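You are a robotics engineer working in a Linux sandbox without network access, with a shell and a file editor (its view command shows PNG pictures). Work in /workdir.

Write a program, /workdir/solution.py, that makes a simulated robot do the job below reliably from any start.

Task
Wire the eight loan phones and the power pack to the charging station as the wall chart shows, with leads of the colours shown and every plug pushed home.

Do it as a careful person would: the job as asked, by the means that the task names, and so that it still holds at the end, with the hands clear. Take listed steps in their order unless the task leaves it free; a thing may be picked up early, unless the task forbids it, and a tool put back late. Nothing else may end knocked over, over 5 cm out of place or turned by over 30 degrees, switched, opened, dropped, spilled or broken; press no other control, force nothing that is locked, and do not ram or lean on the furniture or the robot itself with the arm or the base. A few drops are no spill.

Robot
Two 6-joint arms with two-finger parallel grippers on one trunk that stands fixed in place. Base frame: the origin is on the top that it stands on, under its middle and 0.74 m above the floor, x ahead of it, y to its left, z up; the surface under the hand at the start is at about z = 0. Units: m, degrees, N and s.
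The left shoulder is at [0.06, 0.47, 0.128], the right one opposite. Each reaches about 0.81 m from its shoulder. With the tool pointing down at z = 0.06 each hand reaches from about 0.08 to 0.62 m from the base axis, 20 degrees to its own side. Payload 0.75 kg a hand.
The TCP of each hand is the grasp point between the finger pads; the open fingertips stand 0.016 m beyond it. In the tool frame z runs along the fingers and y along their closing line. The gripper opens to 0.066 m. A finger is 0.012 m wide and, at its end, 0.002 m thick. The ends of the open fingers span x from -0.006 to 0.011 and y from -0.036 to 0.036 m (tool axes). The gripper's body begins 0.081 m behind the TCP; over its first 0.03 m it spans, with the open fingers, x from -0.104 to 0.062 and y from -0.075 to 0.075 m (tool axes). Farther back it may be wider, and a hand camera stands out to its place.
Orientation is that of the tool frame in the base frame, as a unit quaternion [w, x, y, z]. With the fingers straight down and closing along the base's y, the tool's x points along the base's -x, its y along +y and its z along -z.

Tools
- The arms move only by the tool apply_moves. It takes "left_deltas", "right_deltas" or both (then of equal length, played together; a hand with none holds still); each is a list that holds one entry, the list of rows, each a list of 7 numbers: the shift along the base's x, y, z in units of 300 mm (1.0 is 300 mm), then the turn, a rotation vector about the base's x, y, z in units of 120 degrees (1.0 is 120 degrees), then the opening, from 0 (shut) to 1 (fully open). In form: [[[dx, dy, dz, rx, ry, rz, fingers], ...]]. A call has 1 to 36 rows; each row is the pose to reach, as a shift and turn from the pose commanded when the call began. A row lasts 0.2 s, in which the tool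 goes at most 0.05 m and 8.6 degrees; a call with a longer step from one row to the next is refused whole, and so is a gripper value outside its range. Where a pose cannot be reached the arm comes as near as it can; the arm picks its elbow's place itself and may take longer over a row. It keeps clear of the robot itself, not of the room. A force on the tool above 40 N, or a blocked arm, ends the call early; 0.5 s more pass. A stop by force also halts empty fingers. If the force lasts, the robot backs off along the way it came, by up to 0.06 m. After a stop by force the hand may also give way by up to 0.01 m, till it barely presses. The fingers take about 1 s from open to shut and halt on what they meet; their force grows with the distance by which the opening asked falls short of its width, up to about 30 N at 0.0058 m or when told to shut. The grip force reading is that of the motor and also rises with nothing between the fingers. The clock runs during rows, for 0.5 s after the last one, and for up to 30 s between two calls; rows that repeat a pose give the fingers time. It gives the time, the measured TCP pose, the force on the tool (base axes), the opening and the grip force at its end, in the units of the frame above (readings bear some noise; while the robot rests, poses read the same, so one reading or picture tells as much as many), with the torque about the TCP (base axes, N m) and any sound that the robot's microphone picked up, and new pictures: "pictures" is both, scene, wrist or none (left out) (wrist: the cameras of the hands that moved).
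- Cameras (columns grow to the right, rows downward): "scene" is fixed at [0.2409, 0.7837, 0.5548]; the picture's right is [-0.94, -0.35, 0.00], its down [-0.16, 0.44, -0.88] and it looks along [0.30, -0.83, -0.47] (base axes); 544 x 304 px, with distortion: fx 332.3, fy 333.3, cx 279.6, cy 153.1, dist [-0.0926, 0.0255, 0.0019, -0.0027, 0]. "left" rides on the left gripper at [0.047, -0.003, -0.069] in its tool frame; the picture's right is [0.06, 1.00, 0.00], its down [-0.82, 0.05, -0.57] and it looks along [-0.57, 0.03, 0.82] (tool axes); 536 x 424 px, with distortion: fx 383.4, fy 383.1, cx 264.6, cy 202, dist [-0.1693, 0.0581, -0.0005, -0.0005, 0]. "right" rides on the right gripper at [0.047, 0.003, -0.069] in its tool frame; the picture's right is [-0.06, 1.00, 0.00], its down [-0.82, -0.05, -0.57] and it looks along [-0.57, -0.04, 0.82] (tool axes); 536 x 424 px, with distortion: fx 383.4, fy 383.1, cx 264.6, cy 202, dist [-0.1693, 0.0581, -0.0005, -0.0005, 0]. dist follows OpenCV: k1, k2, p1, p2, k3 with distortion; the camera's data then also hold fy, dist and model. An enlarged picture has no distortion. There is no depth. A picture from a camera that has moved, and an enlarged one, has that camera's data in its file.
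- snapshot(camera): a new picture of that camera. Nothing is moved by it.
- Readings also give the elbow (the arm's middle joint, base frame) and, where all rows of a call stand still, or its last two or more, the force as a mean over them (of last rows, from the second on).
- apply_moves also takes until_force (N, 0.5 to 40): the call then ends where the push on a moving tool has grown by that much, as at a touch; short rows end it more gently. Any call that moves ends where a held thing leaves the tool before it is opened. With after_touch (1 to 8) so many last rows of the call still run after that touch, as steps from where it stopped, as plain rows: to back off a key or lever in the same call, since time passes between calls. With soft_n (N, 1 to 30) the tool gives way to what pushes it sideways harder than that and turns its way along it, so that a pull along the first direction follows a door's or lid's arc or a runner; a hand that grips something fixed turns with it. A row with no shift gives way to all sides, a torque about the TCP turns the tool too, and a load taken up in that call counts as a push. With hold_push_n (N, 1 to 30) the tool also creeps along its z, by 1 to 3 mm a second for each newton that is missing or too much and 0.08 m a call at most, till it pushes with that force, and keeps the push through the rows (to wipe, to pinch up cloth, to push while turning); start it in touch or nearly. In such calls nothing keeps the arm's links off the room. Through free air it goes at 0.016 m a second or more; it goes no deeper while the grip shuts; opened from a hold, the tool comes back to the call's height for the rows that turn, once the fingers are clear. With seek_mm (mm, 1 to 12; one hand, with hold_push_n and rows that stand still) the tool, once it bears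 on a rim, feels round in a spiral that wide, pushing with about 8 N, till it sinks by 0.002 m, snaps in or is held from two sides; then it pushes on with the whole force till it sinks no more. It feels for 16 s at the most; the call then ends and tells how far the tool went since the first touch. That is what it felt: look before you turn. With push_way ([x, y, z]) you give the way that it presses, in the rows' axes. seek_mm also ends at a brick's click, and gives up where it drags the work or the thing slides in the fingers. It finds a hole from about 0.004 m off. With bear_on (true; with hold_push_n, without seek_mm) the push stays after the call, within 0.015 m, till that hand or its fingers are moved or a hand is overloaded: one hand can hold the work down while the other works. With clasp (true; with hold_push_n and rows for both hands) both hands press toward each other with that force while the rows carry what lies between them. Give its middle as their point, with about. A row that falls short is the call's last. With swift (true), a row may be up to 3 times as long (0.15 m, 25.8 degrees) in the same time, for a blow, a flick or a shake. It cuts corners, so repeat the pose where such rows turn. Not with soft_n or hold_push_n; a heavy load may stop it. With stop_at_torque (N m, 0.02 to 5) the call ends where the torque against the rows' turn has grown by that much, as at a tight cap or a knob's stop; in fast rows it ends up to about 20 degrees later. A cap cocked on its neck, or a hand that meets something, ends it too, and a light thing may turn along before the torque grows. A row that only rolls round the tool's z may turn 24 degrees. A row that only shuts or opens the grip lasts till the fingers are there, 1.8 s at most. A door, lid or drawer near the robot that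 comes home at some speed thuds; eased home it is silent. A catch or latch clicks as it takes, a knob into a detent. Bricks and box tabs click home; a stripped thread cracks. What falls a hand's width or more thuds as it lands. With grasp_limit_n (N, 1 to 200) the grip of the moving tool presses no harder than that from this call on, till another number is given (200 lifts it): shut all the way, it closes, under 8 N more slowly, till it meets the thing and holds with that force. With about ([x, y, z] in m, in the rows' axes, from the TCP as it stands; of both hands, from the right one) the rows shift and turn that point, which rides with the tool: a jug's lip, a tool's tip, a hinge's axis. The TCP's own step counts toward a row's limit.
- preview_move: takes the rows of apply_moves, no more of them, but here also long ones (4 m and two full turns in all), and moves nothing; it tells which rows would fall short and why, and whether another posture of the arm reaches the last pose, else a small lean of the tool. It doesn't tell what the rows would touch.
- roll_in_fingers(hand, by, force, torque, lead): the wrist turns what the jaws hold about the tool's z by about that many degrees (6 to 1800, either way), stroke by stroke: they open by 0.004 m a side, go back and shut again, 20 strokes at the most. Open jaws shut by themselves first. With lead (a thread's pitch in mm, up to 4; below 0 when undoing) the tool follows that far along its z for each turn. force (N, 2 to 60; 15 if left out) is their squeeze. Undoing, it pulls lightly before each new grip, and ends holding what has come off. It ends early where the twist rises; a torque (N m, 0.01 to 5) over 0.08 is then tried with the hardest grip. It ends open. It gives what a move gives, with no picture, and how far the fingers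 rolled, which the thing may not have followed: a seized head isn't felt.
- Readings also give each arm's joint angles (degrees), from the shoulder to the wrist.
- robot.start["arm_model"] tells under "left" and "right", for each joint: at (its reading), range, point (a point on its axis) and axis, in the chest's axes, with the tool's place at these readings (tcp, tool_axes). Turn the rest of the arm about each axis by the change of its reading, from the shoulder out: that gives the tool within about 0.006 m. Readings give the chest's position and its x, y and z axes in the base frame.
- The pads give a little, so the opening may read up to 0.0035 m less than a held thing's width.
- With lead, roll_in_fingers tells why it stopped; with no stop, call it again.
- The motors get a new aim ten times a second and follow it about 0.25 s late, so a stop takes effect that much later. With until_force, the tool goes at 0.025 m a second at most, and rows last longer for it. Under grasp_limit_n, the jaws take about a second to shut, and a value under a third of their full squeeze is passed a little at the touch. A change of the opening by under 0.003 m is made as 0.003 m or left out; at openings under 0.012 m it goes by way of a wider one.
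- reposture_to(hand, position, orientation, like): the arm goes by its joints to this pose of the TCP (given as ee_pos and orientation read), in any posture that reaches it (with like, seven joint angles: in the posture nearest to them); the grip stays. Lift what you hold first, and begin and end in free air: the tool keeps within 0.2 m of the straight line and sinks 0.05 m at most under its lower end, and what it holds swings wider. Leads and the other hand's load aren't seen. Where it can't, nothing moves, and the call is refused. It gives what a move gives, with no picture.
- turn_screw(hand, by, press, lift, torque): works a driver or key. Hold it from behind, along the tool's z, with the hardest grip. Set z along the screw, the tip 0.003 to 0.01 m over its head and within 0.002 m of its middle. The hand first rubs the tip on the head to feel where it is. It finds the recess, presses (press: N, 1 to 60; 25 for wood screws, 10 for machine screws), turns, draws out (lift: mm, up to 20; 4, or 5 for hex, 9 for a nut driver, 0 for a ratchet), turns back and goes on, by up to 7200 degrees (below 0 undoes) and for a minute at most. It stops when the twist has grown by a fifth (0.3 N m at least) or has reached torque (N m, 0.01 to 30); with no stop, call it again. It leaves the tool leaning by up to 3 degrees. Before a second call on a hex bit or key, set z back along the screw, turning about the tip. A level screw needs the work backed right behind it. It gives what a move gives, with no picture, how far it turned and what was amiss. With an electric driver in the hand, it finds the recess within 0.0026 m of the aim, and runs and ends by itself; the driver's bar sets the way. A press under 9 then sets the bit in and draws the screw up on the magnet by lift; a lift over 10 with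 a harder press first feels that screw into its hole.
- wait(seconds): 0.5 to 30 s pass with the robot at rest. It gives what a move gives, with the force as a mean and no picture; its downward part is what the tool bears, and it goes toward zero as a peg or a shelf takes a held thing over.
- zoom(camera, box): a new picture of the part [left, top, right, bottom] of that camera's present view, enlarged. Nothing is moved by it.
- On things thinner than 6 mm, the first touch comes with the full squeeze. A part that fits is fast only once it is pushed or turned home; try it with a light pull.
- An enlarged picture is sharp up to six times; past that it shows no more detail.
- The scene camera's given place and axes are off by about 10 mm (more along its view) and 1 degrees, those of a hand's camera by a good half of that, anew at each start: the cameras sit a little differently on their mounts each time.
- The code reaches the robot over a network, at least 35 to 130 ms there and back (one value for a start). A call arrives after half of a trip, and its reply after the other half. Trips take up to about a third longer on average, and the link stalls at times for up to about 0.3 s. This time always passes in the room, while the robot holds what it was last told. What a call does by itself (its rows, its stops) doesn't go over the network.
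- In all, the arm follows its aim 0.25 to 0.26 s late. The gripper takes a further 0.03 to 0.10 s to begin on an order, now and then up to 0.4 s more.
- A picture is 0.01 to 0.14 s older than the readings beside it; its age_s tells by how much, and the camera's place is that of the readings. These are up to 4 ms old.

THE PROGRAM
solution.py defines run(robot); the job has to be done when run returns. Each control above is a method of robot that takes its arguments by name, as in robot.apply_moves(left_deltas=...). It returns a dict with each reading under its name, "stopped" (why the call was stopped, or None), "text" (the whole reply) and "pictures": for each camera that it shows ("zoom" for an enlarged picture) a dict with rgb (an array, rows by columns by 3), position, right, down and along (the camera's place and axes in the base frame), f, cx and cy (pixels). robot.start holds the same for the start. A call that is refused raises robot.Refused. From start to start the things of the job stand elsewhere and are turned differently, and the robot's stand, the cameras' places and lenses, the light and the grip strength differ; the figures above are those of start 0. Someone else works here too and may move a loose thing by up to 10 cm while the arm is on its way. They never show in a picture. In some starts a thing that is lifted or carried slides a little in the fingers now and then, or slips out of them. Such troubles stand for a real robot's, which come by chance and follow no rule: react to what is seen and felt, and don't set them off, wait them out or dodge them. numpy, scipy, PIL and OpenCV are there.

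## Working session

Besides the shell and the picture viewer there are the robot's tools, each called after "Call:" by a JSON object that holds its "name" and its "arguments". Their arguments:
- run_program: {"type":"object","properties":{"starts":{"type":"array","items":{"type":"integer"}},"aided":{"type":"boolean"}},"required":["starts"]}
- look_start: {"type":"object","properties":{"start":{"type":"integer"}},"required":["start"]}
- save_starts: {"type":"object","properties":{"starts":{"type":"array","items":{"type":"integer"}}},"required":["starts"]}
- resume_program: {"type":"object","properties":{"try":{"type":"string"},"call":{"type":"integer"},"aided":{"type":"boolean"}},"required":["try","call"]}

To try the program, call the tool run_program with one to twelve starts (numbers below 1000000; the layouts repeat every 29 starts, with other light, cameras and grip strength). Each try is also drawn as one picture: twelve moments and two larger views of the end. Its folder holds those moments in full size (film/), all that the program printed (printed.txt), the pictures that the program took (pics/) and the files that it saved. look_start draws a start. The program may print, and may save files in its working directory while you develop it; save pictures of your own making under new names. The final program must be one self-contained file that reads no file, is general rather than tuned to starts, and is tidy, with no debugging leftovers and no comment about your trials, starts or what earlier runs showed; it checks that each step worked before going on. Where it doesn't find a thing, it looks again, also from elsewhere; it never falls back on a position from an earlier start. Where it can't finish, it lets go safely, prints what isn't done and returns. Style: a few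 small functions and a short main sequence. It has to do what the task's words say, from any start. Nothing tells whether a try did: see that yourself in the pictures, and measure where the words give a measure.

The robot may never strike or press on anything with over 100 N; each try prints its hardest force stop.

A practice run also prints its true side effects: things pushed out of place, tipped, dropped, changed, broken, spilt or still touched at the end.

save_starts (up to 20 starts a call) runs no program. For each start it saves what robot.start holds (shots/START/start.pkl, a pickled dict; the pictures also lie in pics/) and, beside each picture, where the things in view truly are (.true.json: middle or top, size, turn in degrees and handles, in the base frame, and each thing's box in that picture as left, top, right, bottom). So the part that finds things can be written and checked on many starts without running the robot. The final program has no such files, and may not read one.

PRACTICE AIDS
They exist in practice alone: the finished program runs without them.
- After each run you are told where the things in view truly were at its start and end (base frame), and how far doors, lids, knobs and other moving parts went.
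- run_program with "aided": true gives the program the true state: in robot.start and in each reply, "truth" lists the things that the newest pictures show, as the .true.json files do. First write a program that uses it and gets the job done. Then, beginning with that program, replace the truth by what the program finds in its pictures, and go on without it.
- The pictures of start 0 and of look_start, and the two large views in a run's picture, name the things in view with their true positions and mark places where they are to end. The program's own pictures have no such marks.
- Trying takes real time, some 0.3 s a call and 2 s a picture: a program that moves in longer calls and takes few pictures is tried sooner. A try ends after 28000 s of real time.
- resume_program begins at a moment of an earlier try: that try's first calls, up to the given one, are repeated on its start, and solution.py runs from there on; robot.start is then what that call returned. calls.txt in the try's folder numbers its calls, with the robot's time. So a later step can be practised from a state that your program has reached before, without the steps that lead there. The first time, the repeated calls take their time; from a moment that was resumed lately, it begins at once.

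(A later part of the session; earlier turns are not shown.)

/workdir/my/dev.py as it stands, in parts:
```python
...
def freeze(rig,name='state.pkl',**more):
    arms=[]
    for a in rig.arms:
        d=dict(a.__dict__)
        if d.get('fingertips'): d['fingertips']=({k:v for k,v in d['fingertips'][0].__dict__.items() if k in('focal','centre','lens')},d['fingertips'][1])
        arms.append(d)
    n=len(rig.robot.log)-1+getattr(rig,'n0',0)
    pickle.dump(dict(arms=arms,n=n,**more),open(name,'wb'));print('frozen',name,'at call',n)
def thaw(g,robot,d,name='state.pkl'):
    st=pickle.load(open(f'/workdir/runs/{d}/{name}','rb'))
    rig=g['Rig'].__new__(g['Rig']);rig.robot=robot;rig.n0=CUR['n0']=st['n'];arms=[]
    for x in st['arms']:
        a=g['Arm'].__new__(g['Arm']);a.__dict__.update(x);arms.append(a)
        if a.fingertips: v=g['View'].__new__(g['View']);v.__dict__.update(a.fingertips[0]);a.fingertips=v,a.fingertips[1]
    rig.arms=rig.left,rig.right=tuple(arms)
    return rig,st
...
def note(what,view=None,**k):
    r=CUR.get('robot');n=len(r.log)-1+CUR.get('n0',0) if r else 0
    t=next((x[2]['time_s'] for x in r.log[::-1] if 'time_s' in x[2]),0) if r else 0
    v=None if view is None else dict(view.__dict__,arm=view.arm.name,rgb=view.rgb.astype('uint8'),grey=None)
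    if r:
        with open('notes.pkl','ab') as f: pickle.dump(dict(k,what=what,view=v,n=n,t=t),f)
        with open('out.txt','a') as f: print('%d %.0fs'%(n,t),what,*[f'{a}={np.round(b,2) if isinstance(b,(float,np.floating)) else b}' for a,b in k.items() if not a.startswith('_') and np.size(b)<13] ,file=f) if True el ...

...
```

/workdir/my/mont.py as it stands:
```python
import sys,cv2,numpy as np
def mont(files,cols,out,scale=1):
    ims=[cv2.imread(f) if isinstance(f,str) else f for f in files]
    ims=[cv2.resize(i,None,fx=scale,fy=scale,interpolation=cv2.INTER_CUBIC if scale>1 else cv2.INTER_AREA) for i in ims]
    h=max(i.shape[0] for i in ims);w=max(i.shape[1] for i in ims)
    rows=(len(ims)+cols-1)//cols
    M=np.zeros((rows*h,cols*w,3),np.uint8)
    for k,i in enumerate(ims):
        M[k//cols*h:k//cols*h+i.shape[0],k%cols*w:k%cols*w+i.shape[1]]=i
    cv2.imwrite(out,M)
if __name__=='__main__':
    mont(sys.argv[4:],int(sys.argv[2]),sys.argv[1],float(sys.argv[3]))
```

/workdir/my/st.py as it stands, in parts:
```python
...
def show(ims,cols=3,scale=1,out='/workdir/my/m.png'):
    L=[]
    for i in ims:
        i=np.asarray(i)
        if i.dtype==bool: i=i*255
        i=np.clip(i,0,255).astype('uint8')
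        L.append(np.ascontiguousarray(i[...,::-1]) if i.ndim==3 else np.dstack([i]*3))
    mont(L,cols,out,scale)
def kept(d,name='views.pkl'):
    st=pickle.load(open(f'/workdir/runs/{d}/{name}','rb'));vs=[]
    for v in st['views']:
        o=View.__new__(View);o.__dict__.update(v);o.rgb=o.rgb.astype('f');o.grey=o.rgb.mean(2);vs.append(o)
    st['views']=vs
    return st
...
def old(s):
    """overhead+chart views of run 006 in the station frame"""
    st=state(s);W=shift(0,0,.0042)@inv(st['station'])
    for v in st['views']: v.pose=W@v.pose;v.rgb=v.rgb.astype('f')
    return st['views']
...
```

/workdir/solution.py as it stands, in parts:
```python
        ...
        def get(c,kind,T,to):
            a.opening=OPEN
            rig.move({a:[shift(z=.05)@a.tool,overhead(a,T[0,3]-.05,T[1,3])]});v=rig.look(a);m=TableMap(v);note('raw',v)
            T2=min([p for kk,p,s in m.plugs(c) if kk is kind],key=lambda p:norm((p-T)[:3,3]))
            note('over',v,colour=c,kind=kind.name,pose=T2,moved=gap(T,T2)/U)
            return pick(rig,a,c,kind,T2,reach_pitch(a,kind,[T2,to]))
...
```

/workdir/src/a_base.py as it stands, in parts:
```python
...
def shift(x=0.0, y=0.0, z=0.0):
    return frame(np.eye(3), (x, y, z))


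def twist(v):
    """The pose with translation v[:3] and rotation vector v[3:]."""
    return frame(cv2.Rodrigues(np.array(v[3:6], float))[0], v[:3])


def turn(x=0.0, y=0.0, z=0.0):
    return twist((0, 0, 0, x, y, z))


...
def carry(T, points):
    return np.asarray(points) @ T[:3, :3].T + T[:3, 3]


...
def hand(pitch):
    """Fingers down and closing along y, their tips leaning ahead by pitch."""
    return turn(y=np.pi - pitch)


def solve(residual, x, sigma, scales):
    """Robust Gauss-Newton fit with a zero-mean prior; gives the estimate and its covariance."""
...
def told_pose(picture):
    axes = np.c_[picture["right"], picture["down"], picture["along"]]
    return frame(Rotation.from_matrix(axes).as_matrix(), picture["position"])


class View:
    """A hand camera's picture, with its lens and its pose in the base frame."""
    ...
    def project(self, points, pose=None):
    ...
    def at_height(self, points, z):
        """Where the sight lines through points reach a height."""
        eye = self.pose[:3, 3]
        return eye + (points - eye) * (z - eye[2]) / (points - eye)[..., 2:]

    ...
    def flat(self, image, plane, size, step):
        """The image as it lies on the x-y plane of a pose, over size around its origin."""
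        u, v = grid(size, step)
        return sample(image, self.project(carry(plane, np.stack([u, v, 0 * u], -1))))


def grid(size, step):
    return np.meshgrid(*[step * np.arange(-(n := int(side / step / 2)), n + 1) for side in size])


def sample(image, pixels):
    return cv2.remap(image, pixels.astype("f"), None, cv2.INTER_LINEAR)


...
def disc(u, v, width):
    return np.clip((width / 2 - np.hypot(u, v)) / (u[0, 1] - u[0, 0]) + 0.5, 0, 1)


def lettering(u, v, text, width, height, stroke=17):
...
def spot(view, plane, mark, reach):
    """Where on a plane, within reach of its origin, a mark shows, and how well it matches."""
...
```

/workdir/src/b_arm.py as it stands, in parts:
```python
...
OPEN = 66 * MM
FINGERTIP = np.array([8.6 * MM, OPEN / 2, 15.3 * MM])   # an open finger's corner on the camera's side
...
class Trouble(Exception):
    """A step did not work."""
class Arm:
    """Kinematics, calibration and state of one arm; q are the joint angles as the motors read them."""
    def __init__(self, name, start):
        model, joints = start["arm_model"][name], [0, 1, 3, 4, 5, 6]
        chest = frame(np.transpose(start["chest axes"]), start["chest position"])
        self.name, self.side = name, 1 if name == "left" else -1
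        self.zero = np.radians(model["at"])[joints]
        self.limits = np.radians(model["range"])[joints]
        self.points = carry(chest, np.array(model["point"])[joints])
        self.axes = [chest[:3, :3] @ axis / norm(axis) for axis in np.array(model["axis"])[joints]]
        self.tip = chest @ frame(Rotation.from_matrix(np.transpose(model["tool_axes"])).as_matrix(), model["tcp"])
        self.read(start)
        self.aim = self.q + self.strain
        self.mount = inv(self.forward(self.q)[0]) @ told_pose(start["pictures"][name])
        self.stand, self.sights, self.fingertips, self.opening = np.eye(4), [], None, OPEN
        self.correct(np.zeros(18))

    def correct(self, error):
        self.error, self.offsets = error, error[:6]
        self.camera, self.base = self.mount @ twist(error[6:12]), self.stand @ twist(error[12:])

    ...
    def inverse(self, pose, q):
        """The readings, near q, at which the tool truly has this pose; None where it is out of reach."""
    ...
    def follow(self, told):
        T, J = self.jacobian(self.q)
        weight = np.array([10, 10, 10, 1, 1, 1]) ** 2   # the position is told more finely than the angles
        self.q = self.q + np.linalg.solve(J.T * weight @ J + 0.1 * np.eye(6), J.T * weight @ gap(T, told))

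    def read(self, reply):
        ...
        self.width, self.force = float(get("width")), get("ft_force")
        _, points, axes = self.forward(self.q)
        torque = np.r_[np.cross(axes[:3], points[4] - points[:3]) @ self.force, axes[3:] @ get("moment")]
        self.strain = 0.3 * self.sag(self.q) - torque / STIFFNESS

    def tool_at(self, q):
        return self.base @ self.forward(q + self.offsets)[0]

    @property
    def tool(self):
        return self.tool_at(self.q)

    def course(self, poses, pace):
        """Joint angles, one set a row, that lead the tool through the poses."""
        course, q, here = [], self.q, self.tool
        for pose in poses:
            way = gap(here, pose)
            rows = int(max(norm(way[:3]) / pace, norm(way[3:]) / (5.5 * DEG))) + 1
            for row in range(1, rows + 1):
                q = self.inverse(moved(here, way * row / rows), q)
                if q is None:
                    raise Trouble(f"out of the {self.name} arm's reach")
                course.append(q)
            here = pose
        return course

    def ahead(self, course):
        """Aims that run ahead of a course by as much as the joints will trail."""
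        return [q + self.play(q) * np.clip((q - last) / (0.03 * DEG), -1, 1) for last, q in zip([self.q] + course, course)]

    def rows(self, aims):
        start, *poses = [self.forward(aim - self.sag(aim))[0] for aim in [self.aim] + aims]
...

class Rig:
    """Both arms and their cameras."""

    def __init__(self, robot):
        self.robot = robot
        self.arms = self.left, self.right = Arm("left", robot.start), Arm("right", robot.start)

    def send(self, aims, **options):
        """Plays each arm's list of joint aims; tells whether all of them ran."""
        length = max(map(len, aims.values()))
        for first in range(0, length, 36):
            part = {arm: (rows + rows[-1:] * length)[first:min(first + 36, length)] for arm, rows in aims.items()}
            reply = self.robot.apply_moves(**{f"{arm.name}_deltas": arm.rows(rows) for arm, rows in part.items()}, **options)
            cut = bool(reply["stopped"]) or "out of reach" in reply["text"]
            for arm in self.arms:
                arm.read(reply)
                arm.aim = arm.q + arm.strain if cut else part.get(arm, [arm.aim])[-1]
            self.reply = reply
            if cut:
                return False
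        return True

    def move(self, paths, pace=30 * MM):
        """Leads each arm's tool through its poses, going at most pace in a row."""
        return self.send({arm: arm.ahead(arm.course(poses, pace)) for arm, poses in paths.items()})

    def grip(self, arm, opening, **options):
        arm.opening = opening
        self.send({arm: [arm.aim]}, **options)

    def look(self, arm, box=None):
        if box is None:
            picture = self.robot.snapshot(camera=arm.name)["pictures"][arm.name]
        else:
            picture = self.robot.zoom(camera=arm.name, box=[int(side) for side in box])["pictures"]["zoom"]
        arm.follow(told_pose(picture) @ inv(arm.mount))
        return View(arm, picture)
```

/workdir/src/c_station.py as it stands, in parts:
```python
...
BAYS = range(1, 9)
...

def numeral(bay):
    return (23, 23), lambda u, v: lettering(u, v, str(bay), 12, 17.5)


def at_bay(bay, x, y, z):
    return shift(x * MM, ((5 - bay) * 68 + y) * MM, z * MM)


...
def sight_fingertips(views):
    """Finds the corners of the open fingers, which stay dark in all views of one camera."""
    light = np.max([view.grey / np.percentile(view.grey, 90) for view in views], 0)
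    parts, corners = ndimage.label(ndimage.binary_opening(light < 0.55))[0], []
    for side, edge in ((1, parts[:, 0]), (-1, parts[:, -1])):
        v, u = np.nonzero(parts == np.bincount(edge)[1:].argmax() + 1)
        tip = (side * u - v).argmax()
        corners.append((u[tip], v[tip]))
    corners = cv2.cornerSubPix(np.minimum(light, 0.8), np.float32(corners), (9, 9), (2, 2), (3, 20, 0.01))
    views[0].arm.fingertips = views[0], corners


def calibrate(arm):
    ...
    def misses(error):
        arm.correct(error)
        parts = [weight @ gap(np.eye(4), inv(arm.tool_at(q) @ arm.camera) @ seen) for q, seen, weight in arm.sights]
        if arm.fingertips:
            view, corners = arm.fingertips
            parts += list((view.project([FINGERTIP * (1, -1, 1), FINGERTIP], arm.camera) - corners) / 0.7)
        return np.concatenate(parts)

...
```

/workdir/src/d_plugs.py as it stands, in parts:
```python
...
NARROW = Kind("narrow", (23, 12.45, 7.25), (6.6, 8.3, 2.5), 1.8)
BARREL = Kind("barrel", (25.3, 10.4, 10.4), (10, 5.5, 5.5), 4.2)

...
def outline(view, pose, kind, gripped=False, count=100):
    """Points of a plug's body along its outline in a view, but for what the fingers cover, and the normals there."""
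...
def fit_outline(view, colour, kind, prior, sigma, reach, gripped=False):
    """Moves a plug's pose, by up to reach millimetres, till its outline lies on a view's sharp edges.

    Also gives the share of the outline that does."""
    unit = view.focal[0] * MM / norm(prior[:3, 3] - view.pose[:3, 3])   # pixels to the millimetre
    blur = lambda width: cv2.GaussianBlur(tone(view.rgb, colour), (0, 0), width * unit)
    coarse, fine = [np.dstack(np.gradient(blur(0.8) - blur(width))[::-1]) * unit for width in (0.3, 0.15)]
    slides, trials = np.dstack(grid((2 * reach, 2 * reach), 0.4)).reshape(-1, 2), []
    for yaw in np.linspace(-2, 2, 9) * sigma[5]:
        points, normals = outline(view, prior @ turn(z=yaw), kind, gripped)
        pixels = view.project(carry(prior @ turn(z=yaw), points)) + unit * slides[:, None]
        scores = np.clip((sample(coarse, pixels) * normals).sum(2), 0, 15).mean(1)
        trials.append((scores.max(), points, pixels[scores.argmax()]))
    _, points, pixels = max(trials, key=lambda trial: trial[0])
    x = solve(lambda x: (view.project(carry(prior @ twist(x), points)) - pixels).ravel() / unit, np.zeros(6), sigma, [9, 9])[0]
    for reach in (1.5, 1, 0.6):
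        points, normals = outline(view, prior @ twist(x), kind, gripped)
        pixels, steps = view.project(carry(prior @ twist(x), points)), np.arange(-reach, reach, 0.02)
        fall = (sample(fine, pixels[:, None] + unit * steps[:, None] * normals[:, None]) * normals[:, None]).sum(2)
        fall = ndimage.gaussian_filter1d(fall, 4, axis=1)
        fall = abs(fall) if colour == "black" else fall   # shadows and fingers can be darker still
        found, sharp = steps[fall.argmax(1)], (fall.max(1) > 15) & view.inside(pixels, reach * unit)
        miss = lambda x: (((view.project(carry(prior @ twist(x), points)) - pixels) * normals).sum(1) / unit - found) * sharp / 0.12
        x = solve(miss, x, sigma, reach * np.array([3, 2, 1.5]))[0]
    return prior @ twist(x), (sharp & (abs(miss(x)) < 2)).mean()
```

View /workdir/my/m.png

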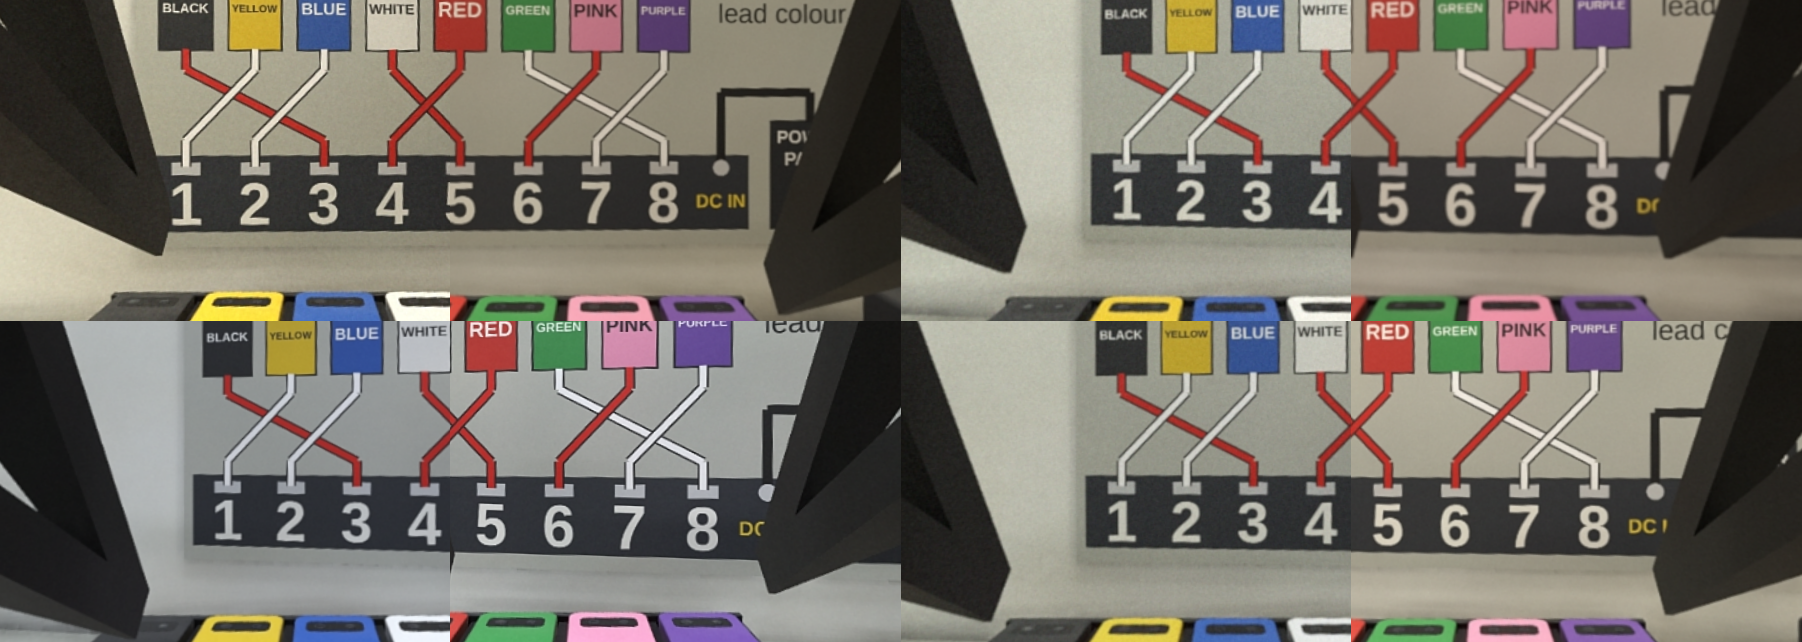

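```bash
cd /workdir && cp -r src my/src_v2 && python - <<'E'
s=open('src/b_arm.py').read()
i=s.index('class Rig:')
s=s[:i]+'''class Rig:
    """Both arms, their cameras and the microphone."""

    def __init__(self, robot):
        self.robot, self.heard = robot, ""
        self.arms = self.left, self.right = Arm("left", robot.start), Arm("right", robot.start)

    def call(self, control, **arguments):
        try:
            reply = getattr(self.robot, control)(**arguments)
        except self.robot.Refused as refusal:
            raise Trouble(f"refused: {refusal}")
        self.heard += "".join(line for line in reply["text"].splitlines() if "heard" in line)
        return reply

    def send(self, aims):
        """Plays each arm's list of joint aims; tells whether all of them ran."""
        length = max(map(len, aims.values()))
        for first in range(0, length, 36):
            part = {arm: (rows + rows[-1:] * length)[first:min(first + 36, length)] for arm, rows in aims.items()}
            reply = self.call("apply_moves", **{f"{arm.name}_deltas": arm.rows(rows) for arm, rows in part.items()})
            cut = bool(reply["stopped"]) or "out of reach" in reply["text"]
            for arm in self.arms:
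                arm.read(reply)
                arm.aim = arm.q + arm.strain if cut else part.get(arm, [arm.aim])[-1]
            if cut:
                return False
        return True

    def move(self, paths, pace=30 * MM):
        """Leads each arm's tool through its poses, going at most pace in a row."""
        if not self.send({arm: arm.ahead(arm.course(poses, pace)) for arm, poses in paths.items()}):
            raise Trouble("a move was cut short")

    def grip(self, arm, opening):
        arm.opening = opening
        self.send({arm: [arm.aim]})

    def look(self, arm, points=None, margin=8 * MM):
        """A new picture from a hand's camera, enlarged about the points if any are given."""
        if points is None:
            picture = self.call("snapshot", camera=arm.name)["pictures"][arm.name]
        else:
            points, size = np.array(points)[:, None] + margin * np.r_[np.eye(3), -np.eye(3)], np.array(arm.sight.grey.shape[::-1])
            pixels = arm.sight.project(points.reshape(-1, 3), arm.tool @ arm.camera)
            half = size * min((np.ptp(pixels, axis=0) / size).max(), 1) / 2
            middle = np.clip((pixels.min(0) + pixels.max(0)) / 2, half, size - half)
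            picture = self.call("zoom", camera=arm.name, box=[int(side) for side in np.r_[middle - half, middle + half]])["pictures"]["zoom"]
        arm.follow(told_pose(picture) @ inv(arm.mount))
        return View(arm, picture)

    def rest(self, arm):
        """Takes an empty hand up and out of the way."""
        rest = arm.base @ shift(0.3, arm.side * 0.4, 0.24) @ hand(0)
        if norm(gap(arm.tool, rest)[:3]) > 0.03:
            self.move({arm: [arm.raised(), rest]}, 40 * MM)

    def make_room(self, arm):
        self.rest(self.left if arm is self.right else self.right)
'''
s=s.replace('''        self.correct(np.zeros(18))
''','''        self.correct(np.zeros(18))
        self.sight = View(self, start["pictures"][name])
''')
s=s.replace('''    def course(self, poses, pace):''','''    @property
    def shoulder(self):
        return carry(self.base, self.points[1])

    def raised(self):
        """The tool's pose straight above, high enough to clear all that is on the table."""
        return shift(z=max(0.14 - self.tool[2, 3], 0)) @ self.tool

    def reaches(self, pose):
        """Whether the tool gets to a pose with a bent elbow and clear of the robot's own feet."""
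        q = self.inverse(pose, self.zero)
        back = carry(inv(self.base) @ pose, (0.03, 0, -0.1))
        feet = norm(back[:2] - [(0, 0), self.points[0, :2]], axis=1)
        return q is not None and q[2] > 30 * DEG and abs(q[4]) > 12 * DEG and (feet > (0.12 * (back[2] < 0.25), 0.17)).all()

    def course(self, poses, pace):''')
s=s.replace('''            rows = int(max(norm(way[:3]) / pace, norm(way[3:]) / (5.5 * DEG))) + 1
''','''            low = min(here[2, 3], pose[2, 3]) < 0.05   # close to the table the hand goes gently
            rows = int(max(norm(way[:3]) / (min(pace, 15 * MM) if low else pace), norm(way[3:]) / (6.5 * DEG))) + 1
''')
open('src/b_arm.py','w').write(s)

s=open('src/c_station.py').read()
s=s.replace("views[0].arm.fingertips = views[0], corners","views[0].arm.fingertips = corners")
s=s.replace('''        if arm.fingertips:
            view, corners = arm.fingertips
            parts += list((view.project([FINGERTIP * (1, -1, 1), FINGERTIP], arm.camera) - corners) / 0.7)''','''        if arm.fingertips is not None:
            parts += list((arm.sight.project([FINGERTIP * (1, -1, 1), FINGERTIP], arm.camera) - arm.fingertips) / 0.7)''')
s+='''

# ---------------------------------------------------------------- the wall chart and the power pack

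RING = (14, 14), lambda u, v: disc(u, v, 8) - disc(u, v, 6.6)


def colour_shares(rgb):
    """How far each cell of a flat picture stands out from its light grey ground as red, white or black."""
    ground = cv2.medianBlur(rgb.astype("B"), 51) + np.float32(1)
    r, g, b = np.moveaxis(rgb / ground, -1, 0)
    shares = {"red": (r - g) / 0.7, "white": (b - 1) / np.clip(255 / ground[..., 2] - 1, 0.1, 0.5),
              "black": (0.9 - np.maximum(r, 1.3 * r - 0.3 * g)) / 0.55}
    return {colour: np.clip(2 * share - 0.5, 0, 1) for colour, share in shares.items()}


def find_chart(views):
    """The chart's pose from its row of numerals: origin at the 5, axes as the station's."""
    chart = shift(0.296, -0.02, 0.126)
    for reach in (70 * MM, 20 * MM):
        seen = [(view, bay, view.project(point)) for view in views for bay in BAYS
                for point, score in [spot(view, chart @ at_bay(bay, 0, 0, 0) @ UPRIGHT, numeral(bay, 2.5), reach)] if score > 0.6]
        if len(seen) < 5:
            return None
        miss = lambda x: np.concatenate([view.project((chart @ twist(x) @ at_bay(bay, 0, 0, 0))[:3, 3]) - pixel for view, bay, pixel in seen])
        chart = chart @ twist(solve(miss, np.zeros(6), [0.05, 0.05, 0.02, 0.003, 0.003, 0.1], [30, 10, 5, 2, 2])[0])
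    return chart


def hues(views, poses):
    """The colour at each pose, from the view that has it nearest to its middle."""
    colours = []
    for pose in poses:
        view = min(views, key=lambda view: abs(view.project(pose[:3, 3]) - view.centre)[0])
        colours.append(np.log(np.median(view.flat(view.rgb, pose, (0.03, 0.01), MM), axis=(0, 1)) + 20))
    return np.array(colours) - np.mean(colours, axis=0)


def trace_chart(views, chart):
    """For each port: the bay of the phone that the chart joins to it, the line's colour and how much of the line shows."""
    colours, along = ("red", "white"), np.linspace(0.05, 0.95, 40)
    shown = np.zeros((2, 8, 8, len(along)))
    for view in views:
        shares = colour_shares(view.flat(view.rgb, chart @ shift(z=0.0985) @ UPRIGHT, (0.641, 0.081), MM))
        for k, port, box in np.ndindex(2, 8, 8):
            line = np.c_[320 + 68 * (box - 4 + (port - box) * along), 40 + 73 * (along - 0.5)]
            shown[k, port, box] = np.maximum(shown[k, port, box], sample(shares[colours[k]], line[None])[0])
    shown = shown.mean(3)
    boxes = hues(views, [chart @ at_bay(bay, 0, 0, 168) @ UPRIGHT for bay in BAYS])
    phones = hues(views, [at_bay(bay, 130, 0, 75) @ LYING for bay in BAYS])
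    bays = linear_sum_assignment(norm(boxes[:, None] - phones, axis=2))[1] + 1
    return [(int(bays[box]), colours[shown[:, port, box].argmax()], shown[:, port, box].max())
            for port, box in zip(*linear_sum_assignment(-shown.max(0)))]


def read_chart(rig):
    for aside, z in ((0, 0.19), (-0.03, 0.2), (0.03, 0.18)):
        rig.move({arm: [shift(-0.08, y + aside, z) @ hand(45 * DEG)] for arm, y in zip(rig.arms, (0.15, -0.12))})
        views = [rig.look(arm) for arm in rig.arms]
        if (chart := find_chart(views)) is not None:
            lines = trace_chart(views, chart)
            note("chart", None, text=str([(a, b, round(c, 2).item()) for a, b, c in lines]))
            if min(shown for _, _, shown in lines) > 0.55:
                return [(port, bay, colour) for port, (bay, colour, _) in zip(BAYS, lines)]
    raise Trouble("the wall chart could not be read")


def sight_pack(view):
    """The pose of the pack's socket, found by the yellow lettering above it; None if it does not show."""
    u, v = grid((0.32, 0.24), MM / 2)
    r, g, b = np.moveaxis(view.flat(view.rgb, shift(0, -0.415, 0.047), (0.32, 0.24), MM / 2), -1, 0)
    yellow = (g > 1.5 * b + 10) & (r > 1.5 * b + 10)
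    words, count = ndimage.label(cv2.dilate(yellow.astype("B"), np.ones((21, 21))))
    for word in range(1, count + 1):
        points = np.c_[u[yellow & (words == word)], v[yellow & (words == word)] - 0.415]
        if len(points) > 100:
            spread, axes = np.linalg.eigh(np.cov(points.T))
            facing = turn(z=np.arctan(axes[1, 0] / axes[0, 0]))
            point, score = spot(view, shift(*points.mean(0), 0.028) @ facing @ UPRIGHT, RING, 6 * MM)
            if 0.012 < spread[1] ** 0.5 < 0.017 and score > 0.5:
                return shift(*view.at_height(point, 0.028)) @ facing
    return None


def find_pack(rig):
    arm = rig.right
    rig.make_room(arm)
    arm.opening = OPEN
    for x, y in ((-0.07, -0.365), (-0.12, -0.43), (-0.02, -0.41), (-0.15, -0.35)):
        rig.move({arm: [arm.raised(), shift(x, y, 0.15) @ hand(10 * DEG)]})
        socket = sight_pack(view := rig.look(arm))
        note("pack", view, at=None if socket is None else gap(np.eye(4), socket) / U)
        if socket is not None:
            return socket
    raise Trouble("the power pack was not found")
'''
s=s.replace('''def numeral(bay):
    return (23, 23), lambda u, v: lettering(u, v, str(bay), 12, 17.5)''','''def numeral(bay, scale=1):
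    return (23 * scale, 23 * scale), lambda u, v: lettering(u, v, str(bay), 12 * scale, 17.5 * scale)''')
open('src/c_station.py','w').write(s)

s=open('src/d_plugs.py').read()
s=s.replace('''    for yaw in np.linspace(-2, 2, 9) * sigma[5]:
        points, normals = outline(view, prior @ turn(z=yaw), kind, gripped)
        pixels = view.project(carry(prior @ turn(z=yaw), points)) + unit * slides[:, None]
        scores = np.clip((sample(coarse, pixels) * normals).sum(2), 0, 15).mean(1)
''','''    for tilt, yaw in itertools.product(np.linspace(-3, 3, 7), np.linspace(-2, 2, 5)):
        pose = prior @ turn(y=tilt * sigma[4], z=yaw * sigma[5])
        points, normals = outline(view, pose, kind, gripped)
        pixels = view.project(carry(pose, points)) + unit * slides[:, None]
        scores = np.sqrt(np.clip((sample(coarse, pixels) * normals).sum(2), 0, 40)).mean(1) * (1 - 0.01 * tilt ** 2)
''').replace('(25.3, 10.4, 10.4), (10, 5.5, 5.5), 4.2','(25.6, 10.1, 10.1), (10, 5.5, 5.5), 4')
open('src/d_plugs.py','w').write(s)

s=open('my/dev.py').read()
s=s.replace("""        if d.get('fingertips'): d['fingertips']=({k:v for k,v in d['fingertips'][0].__dict__.items() if k in('focal','centre','lens')},d['fingertips'][1])
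""","""        d['sight']={k:v for k,v in d['sight'].__dict__.items() if k in('focal','centre','lens')}
""").replace("        if a.fingertips: v=g['View'].__new__(g['View']);v.__dict__.update(a.fingertips[0]);a.fingertips=v,a.fingertips[1]\n","        v=g['View'].__new__(g['View']);v.__dict__.update(a.sight);v.grey=np.zeros((424,536));a.sight=v\n").replace("rig.robot=robot;","rig.robot=robot;rig.heard='';")
s=s.replace(";print('frozen',name,'at call',n)","")
open('my/dev.py','w').write(s)
E
cd my && cat > t1.py <<'E'
from st import *
import time
for s in (4,5,6,21):
    vs=kept(f'018_start{s}')['views'];t=time.time()
    for k in (0,5):
        p=sight_pack(vs[k]);print(None if p is None else gap(np.eye(4),p)/U,end=' ')
    print()
for s in (1,3,4,5,6,7,8,16,20,22,26,0):
    vs=old(s)[:2];t=time.time();c=find_chart(vs)
    print(s,gap(np.eye(4),c)[[0,1,2,5]]/U[[0,1,2,5]],' '.join('%d%s%.2f'%(a,b[0],c) for a,b,c in trace_chart(vs,c)),round(time.time()-t,1))
E
python t1.py
```

```text
[  -6.79 -371.05   28.      0.      0.      7.42] [  -7.12 -370.93   28.      0.      0.      3.72] 
[  11.7  -361.46   28.      0.      0.    -21.14] [  11.76 -361.44   28.      0.      0.    -15.66] 
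[ -39.54 -351.28   28.      0.      0.    -24.  ] [ -35.75 -359.48   28.      0.      0.    -16.29] 
[ -29.29 -364.78   28.      0.      0.     -2.23] [ -28.98 -364.24   28.      0.      0.     -3.03] 
1 [298.3  -14.4  122.45  -1.44] 3w0.22 2w0.37 1r0.89 5r1.00 4r0.99 7r1.00 8w0.98 6w0.71 0.1
3 [271.68  -7.86 124.12   1.09] 3w0.18 2w0.12 1r0.86 5r1.00 4r0.97 7r1.00 8w0.99 6w0.57 0.1
4 [288.19   6.36 123.37   3.11] 2r0.01 3w0.74 1r0.82 5r1.00 4r0.98 7r1.00 8w1.00 6w0.58 0.1
5 [303.04 -27.21 126.74  -1.84] 3w0.11 2r0.12 1r0.81 5r0.74 4r0.93 7r0.92 8w0.91 6w0.75 0.1
6 [281.09 -25.95 123.6   -5.04] 3w0.10 2r0.12 1r0.87 5r1.00 4r0.97 7r1.00 8w1.00 6w0.63 0.1
7 [300.52   3.13 124.02   3.57] 2r0.01 3w0.57 1r0.90 5r1.00 4r0.99 7r1.00 8w1.00 6w0.62 0.1
8 [277.94  -7.89 123.62   1.17] 2r0.07 3w0.24 1r0.89 5r0.99 4r0.99 7r1.00 8w0.98 6w0.66 0.2
16 [311.53  -4.53 123.09   2.33] 3w0.18 2w0.33 1r0.84 5r1.00 4r1.00 7r1.00 8w0.96 6w0.65 0.2
20 [297.67 -23.46 122.97  -3.41] 3w0.25 2w0.47 1r0.90 5r1.00 4r1.00 7r1.00 8w1.00 6w0.75 0.2
22 [318.13  -7.75 122.78  -0.09] 2w0.22 3w0.65 1r0.87 5r1.00 4r1.00 7r1.00 8w1.00 6w0.84 0.1
26 [275.5    5.33 123.89   3.23] 3w0.13 2r0.12 1r0.87 5r1.00 4r0.99 7r1.00 8w0.99 6w0.74 0.2
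0 [298.5    6.77 123.24   3.03] 2w0.23 3w0.82 1r0.85 5r1.00 4r1.00 7r1.00 8w1.00 6w0.83 0.1
```

```bash
cd /workdir && python - <<'E'
s=open('src/c_station.py').read()
s=s.replace('def colour_shares(rgb):','def colour_shares(rgb, white):').replace('- 1, 0.1, 0.5),','- 1, 0.1, white),').replace('(0.641, 0.081), MM))','(0.641, 0.081), MM), 0.2)')
s=s.replace('''stands out from its light grey ground as red, white or black."""''','''stands out from its grey ground as red, black or white.

    White is that share lighter than the ground."""''')
open('src/c_station.py','w').write(s)
E
cd my && cat > t1.py <<'E'
from st import *
import time
ims=[]
for s in (1,3,4,5,6,7,8,16,20,22,26,0):
    vs=old(s)[:2];t=time.time();c=find_chart(vs)
    print(s,' '.join('%d%s%.2f'%(a,b[0],c) for a,b,c in trace_chart(vs,c)))
    if s in(4,6,22):
      for v in vs:
        im=v.flat(v.rgb,c@shift(z=.0985)@UPRIGHT,(.641,.081),MM);ims+=[im,colour_shares(im,.2)['white']*255]
show(ims,2,1)
E
python t1.py
```

```text
1 3w0.25 2w0.40 1r0.89 5r1.00 4r0.99 7r1.00 8w1.00 6w0.81
3 3w0.25 2w0.25 1r0.86 5r1.00 4r0.97 7r1.00 8w1.00 6w0.67
4 2r0.01 3w0.86 1r0.82 5r1.00 4r0.98 7r1.00 8w1.00 6w0.70
5 3w0.15 2w0.14 1r0.81 5r0.74 4r0.93 7r0.92 8w0.98 6w0.88
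6 2w0.07 3w0.24 1r0.87 5r1.00 4r0.97 7r1.00 8w1.00 6w0.68
7 2w0.02 3w0.75 1r0.90 5r1.00 4r0.99 7r1.00 8w1.00 6w0.72
8 2r0.07 3w0.31 1r0.89 5r0.99 4r0.99 7r1.00 8w0.99 6w0.75
16 3w0.23 2w0.40 1r0.84 5r1.00 4r1.00 7r1.00 8w1.00 6w0.81
20 2w0.31 3w0.58 1r0.90 5r1.00 4r1.00 7r1.00 8w1.00 6w0.82
22 2w0.34 3w0.82 1r0.87 5r1.00 4r1.00 7r1.00 8w1.00 6w0.89
26 2r0.07 3w0.33 1r0.87 5r1.00 4r0.99 7r1.00 8w1.00 6w0.83
0 2w0.57 3w0.98 1r0.85 5r1.00 4r1.00 7r1.00 8w1.00 6w0.89
```

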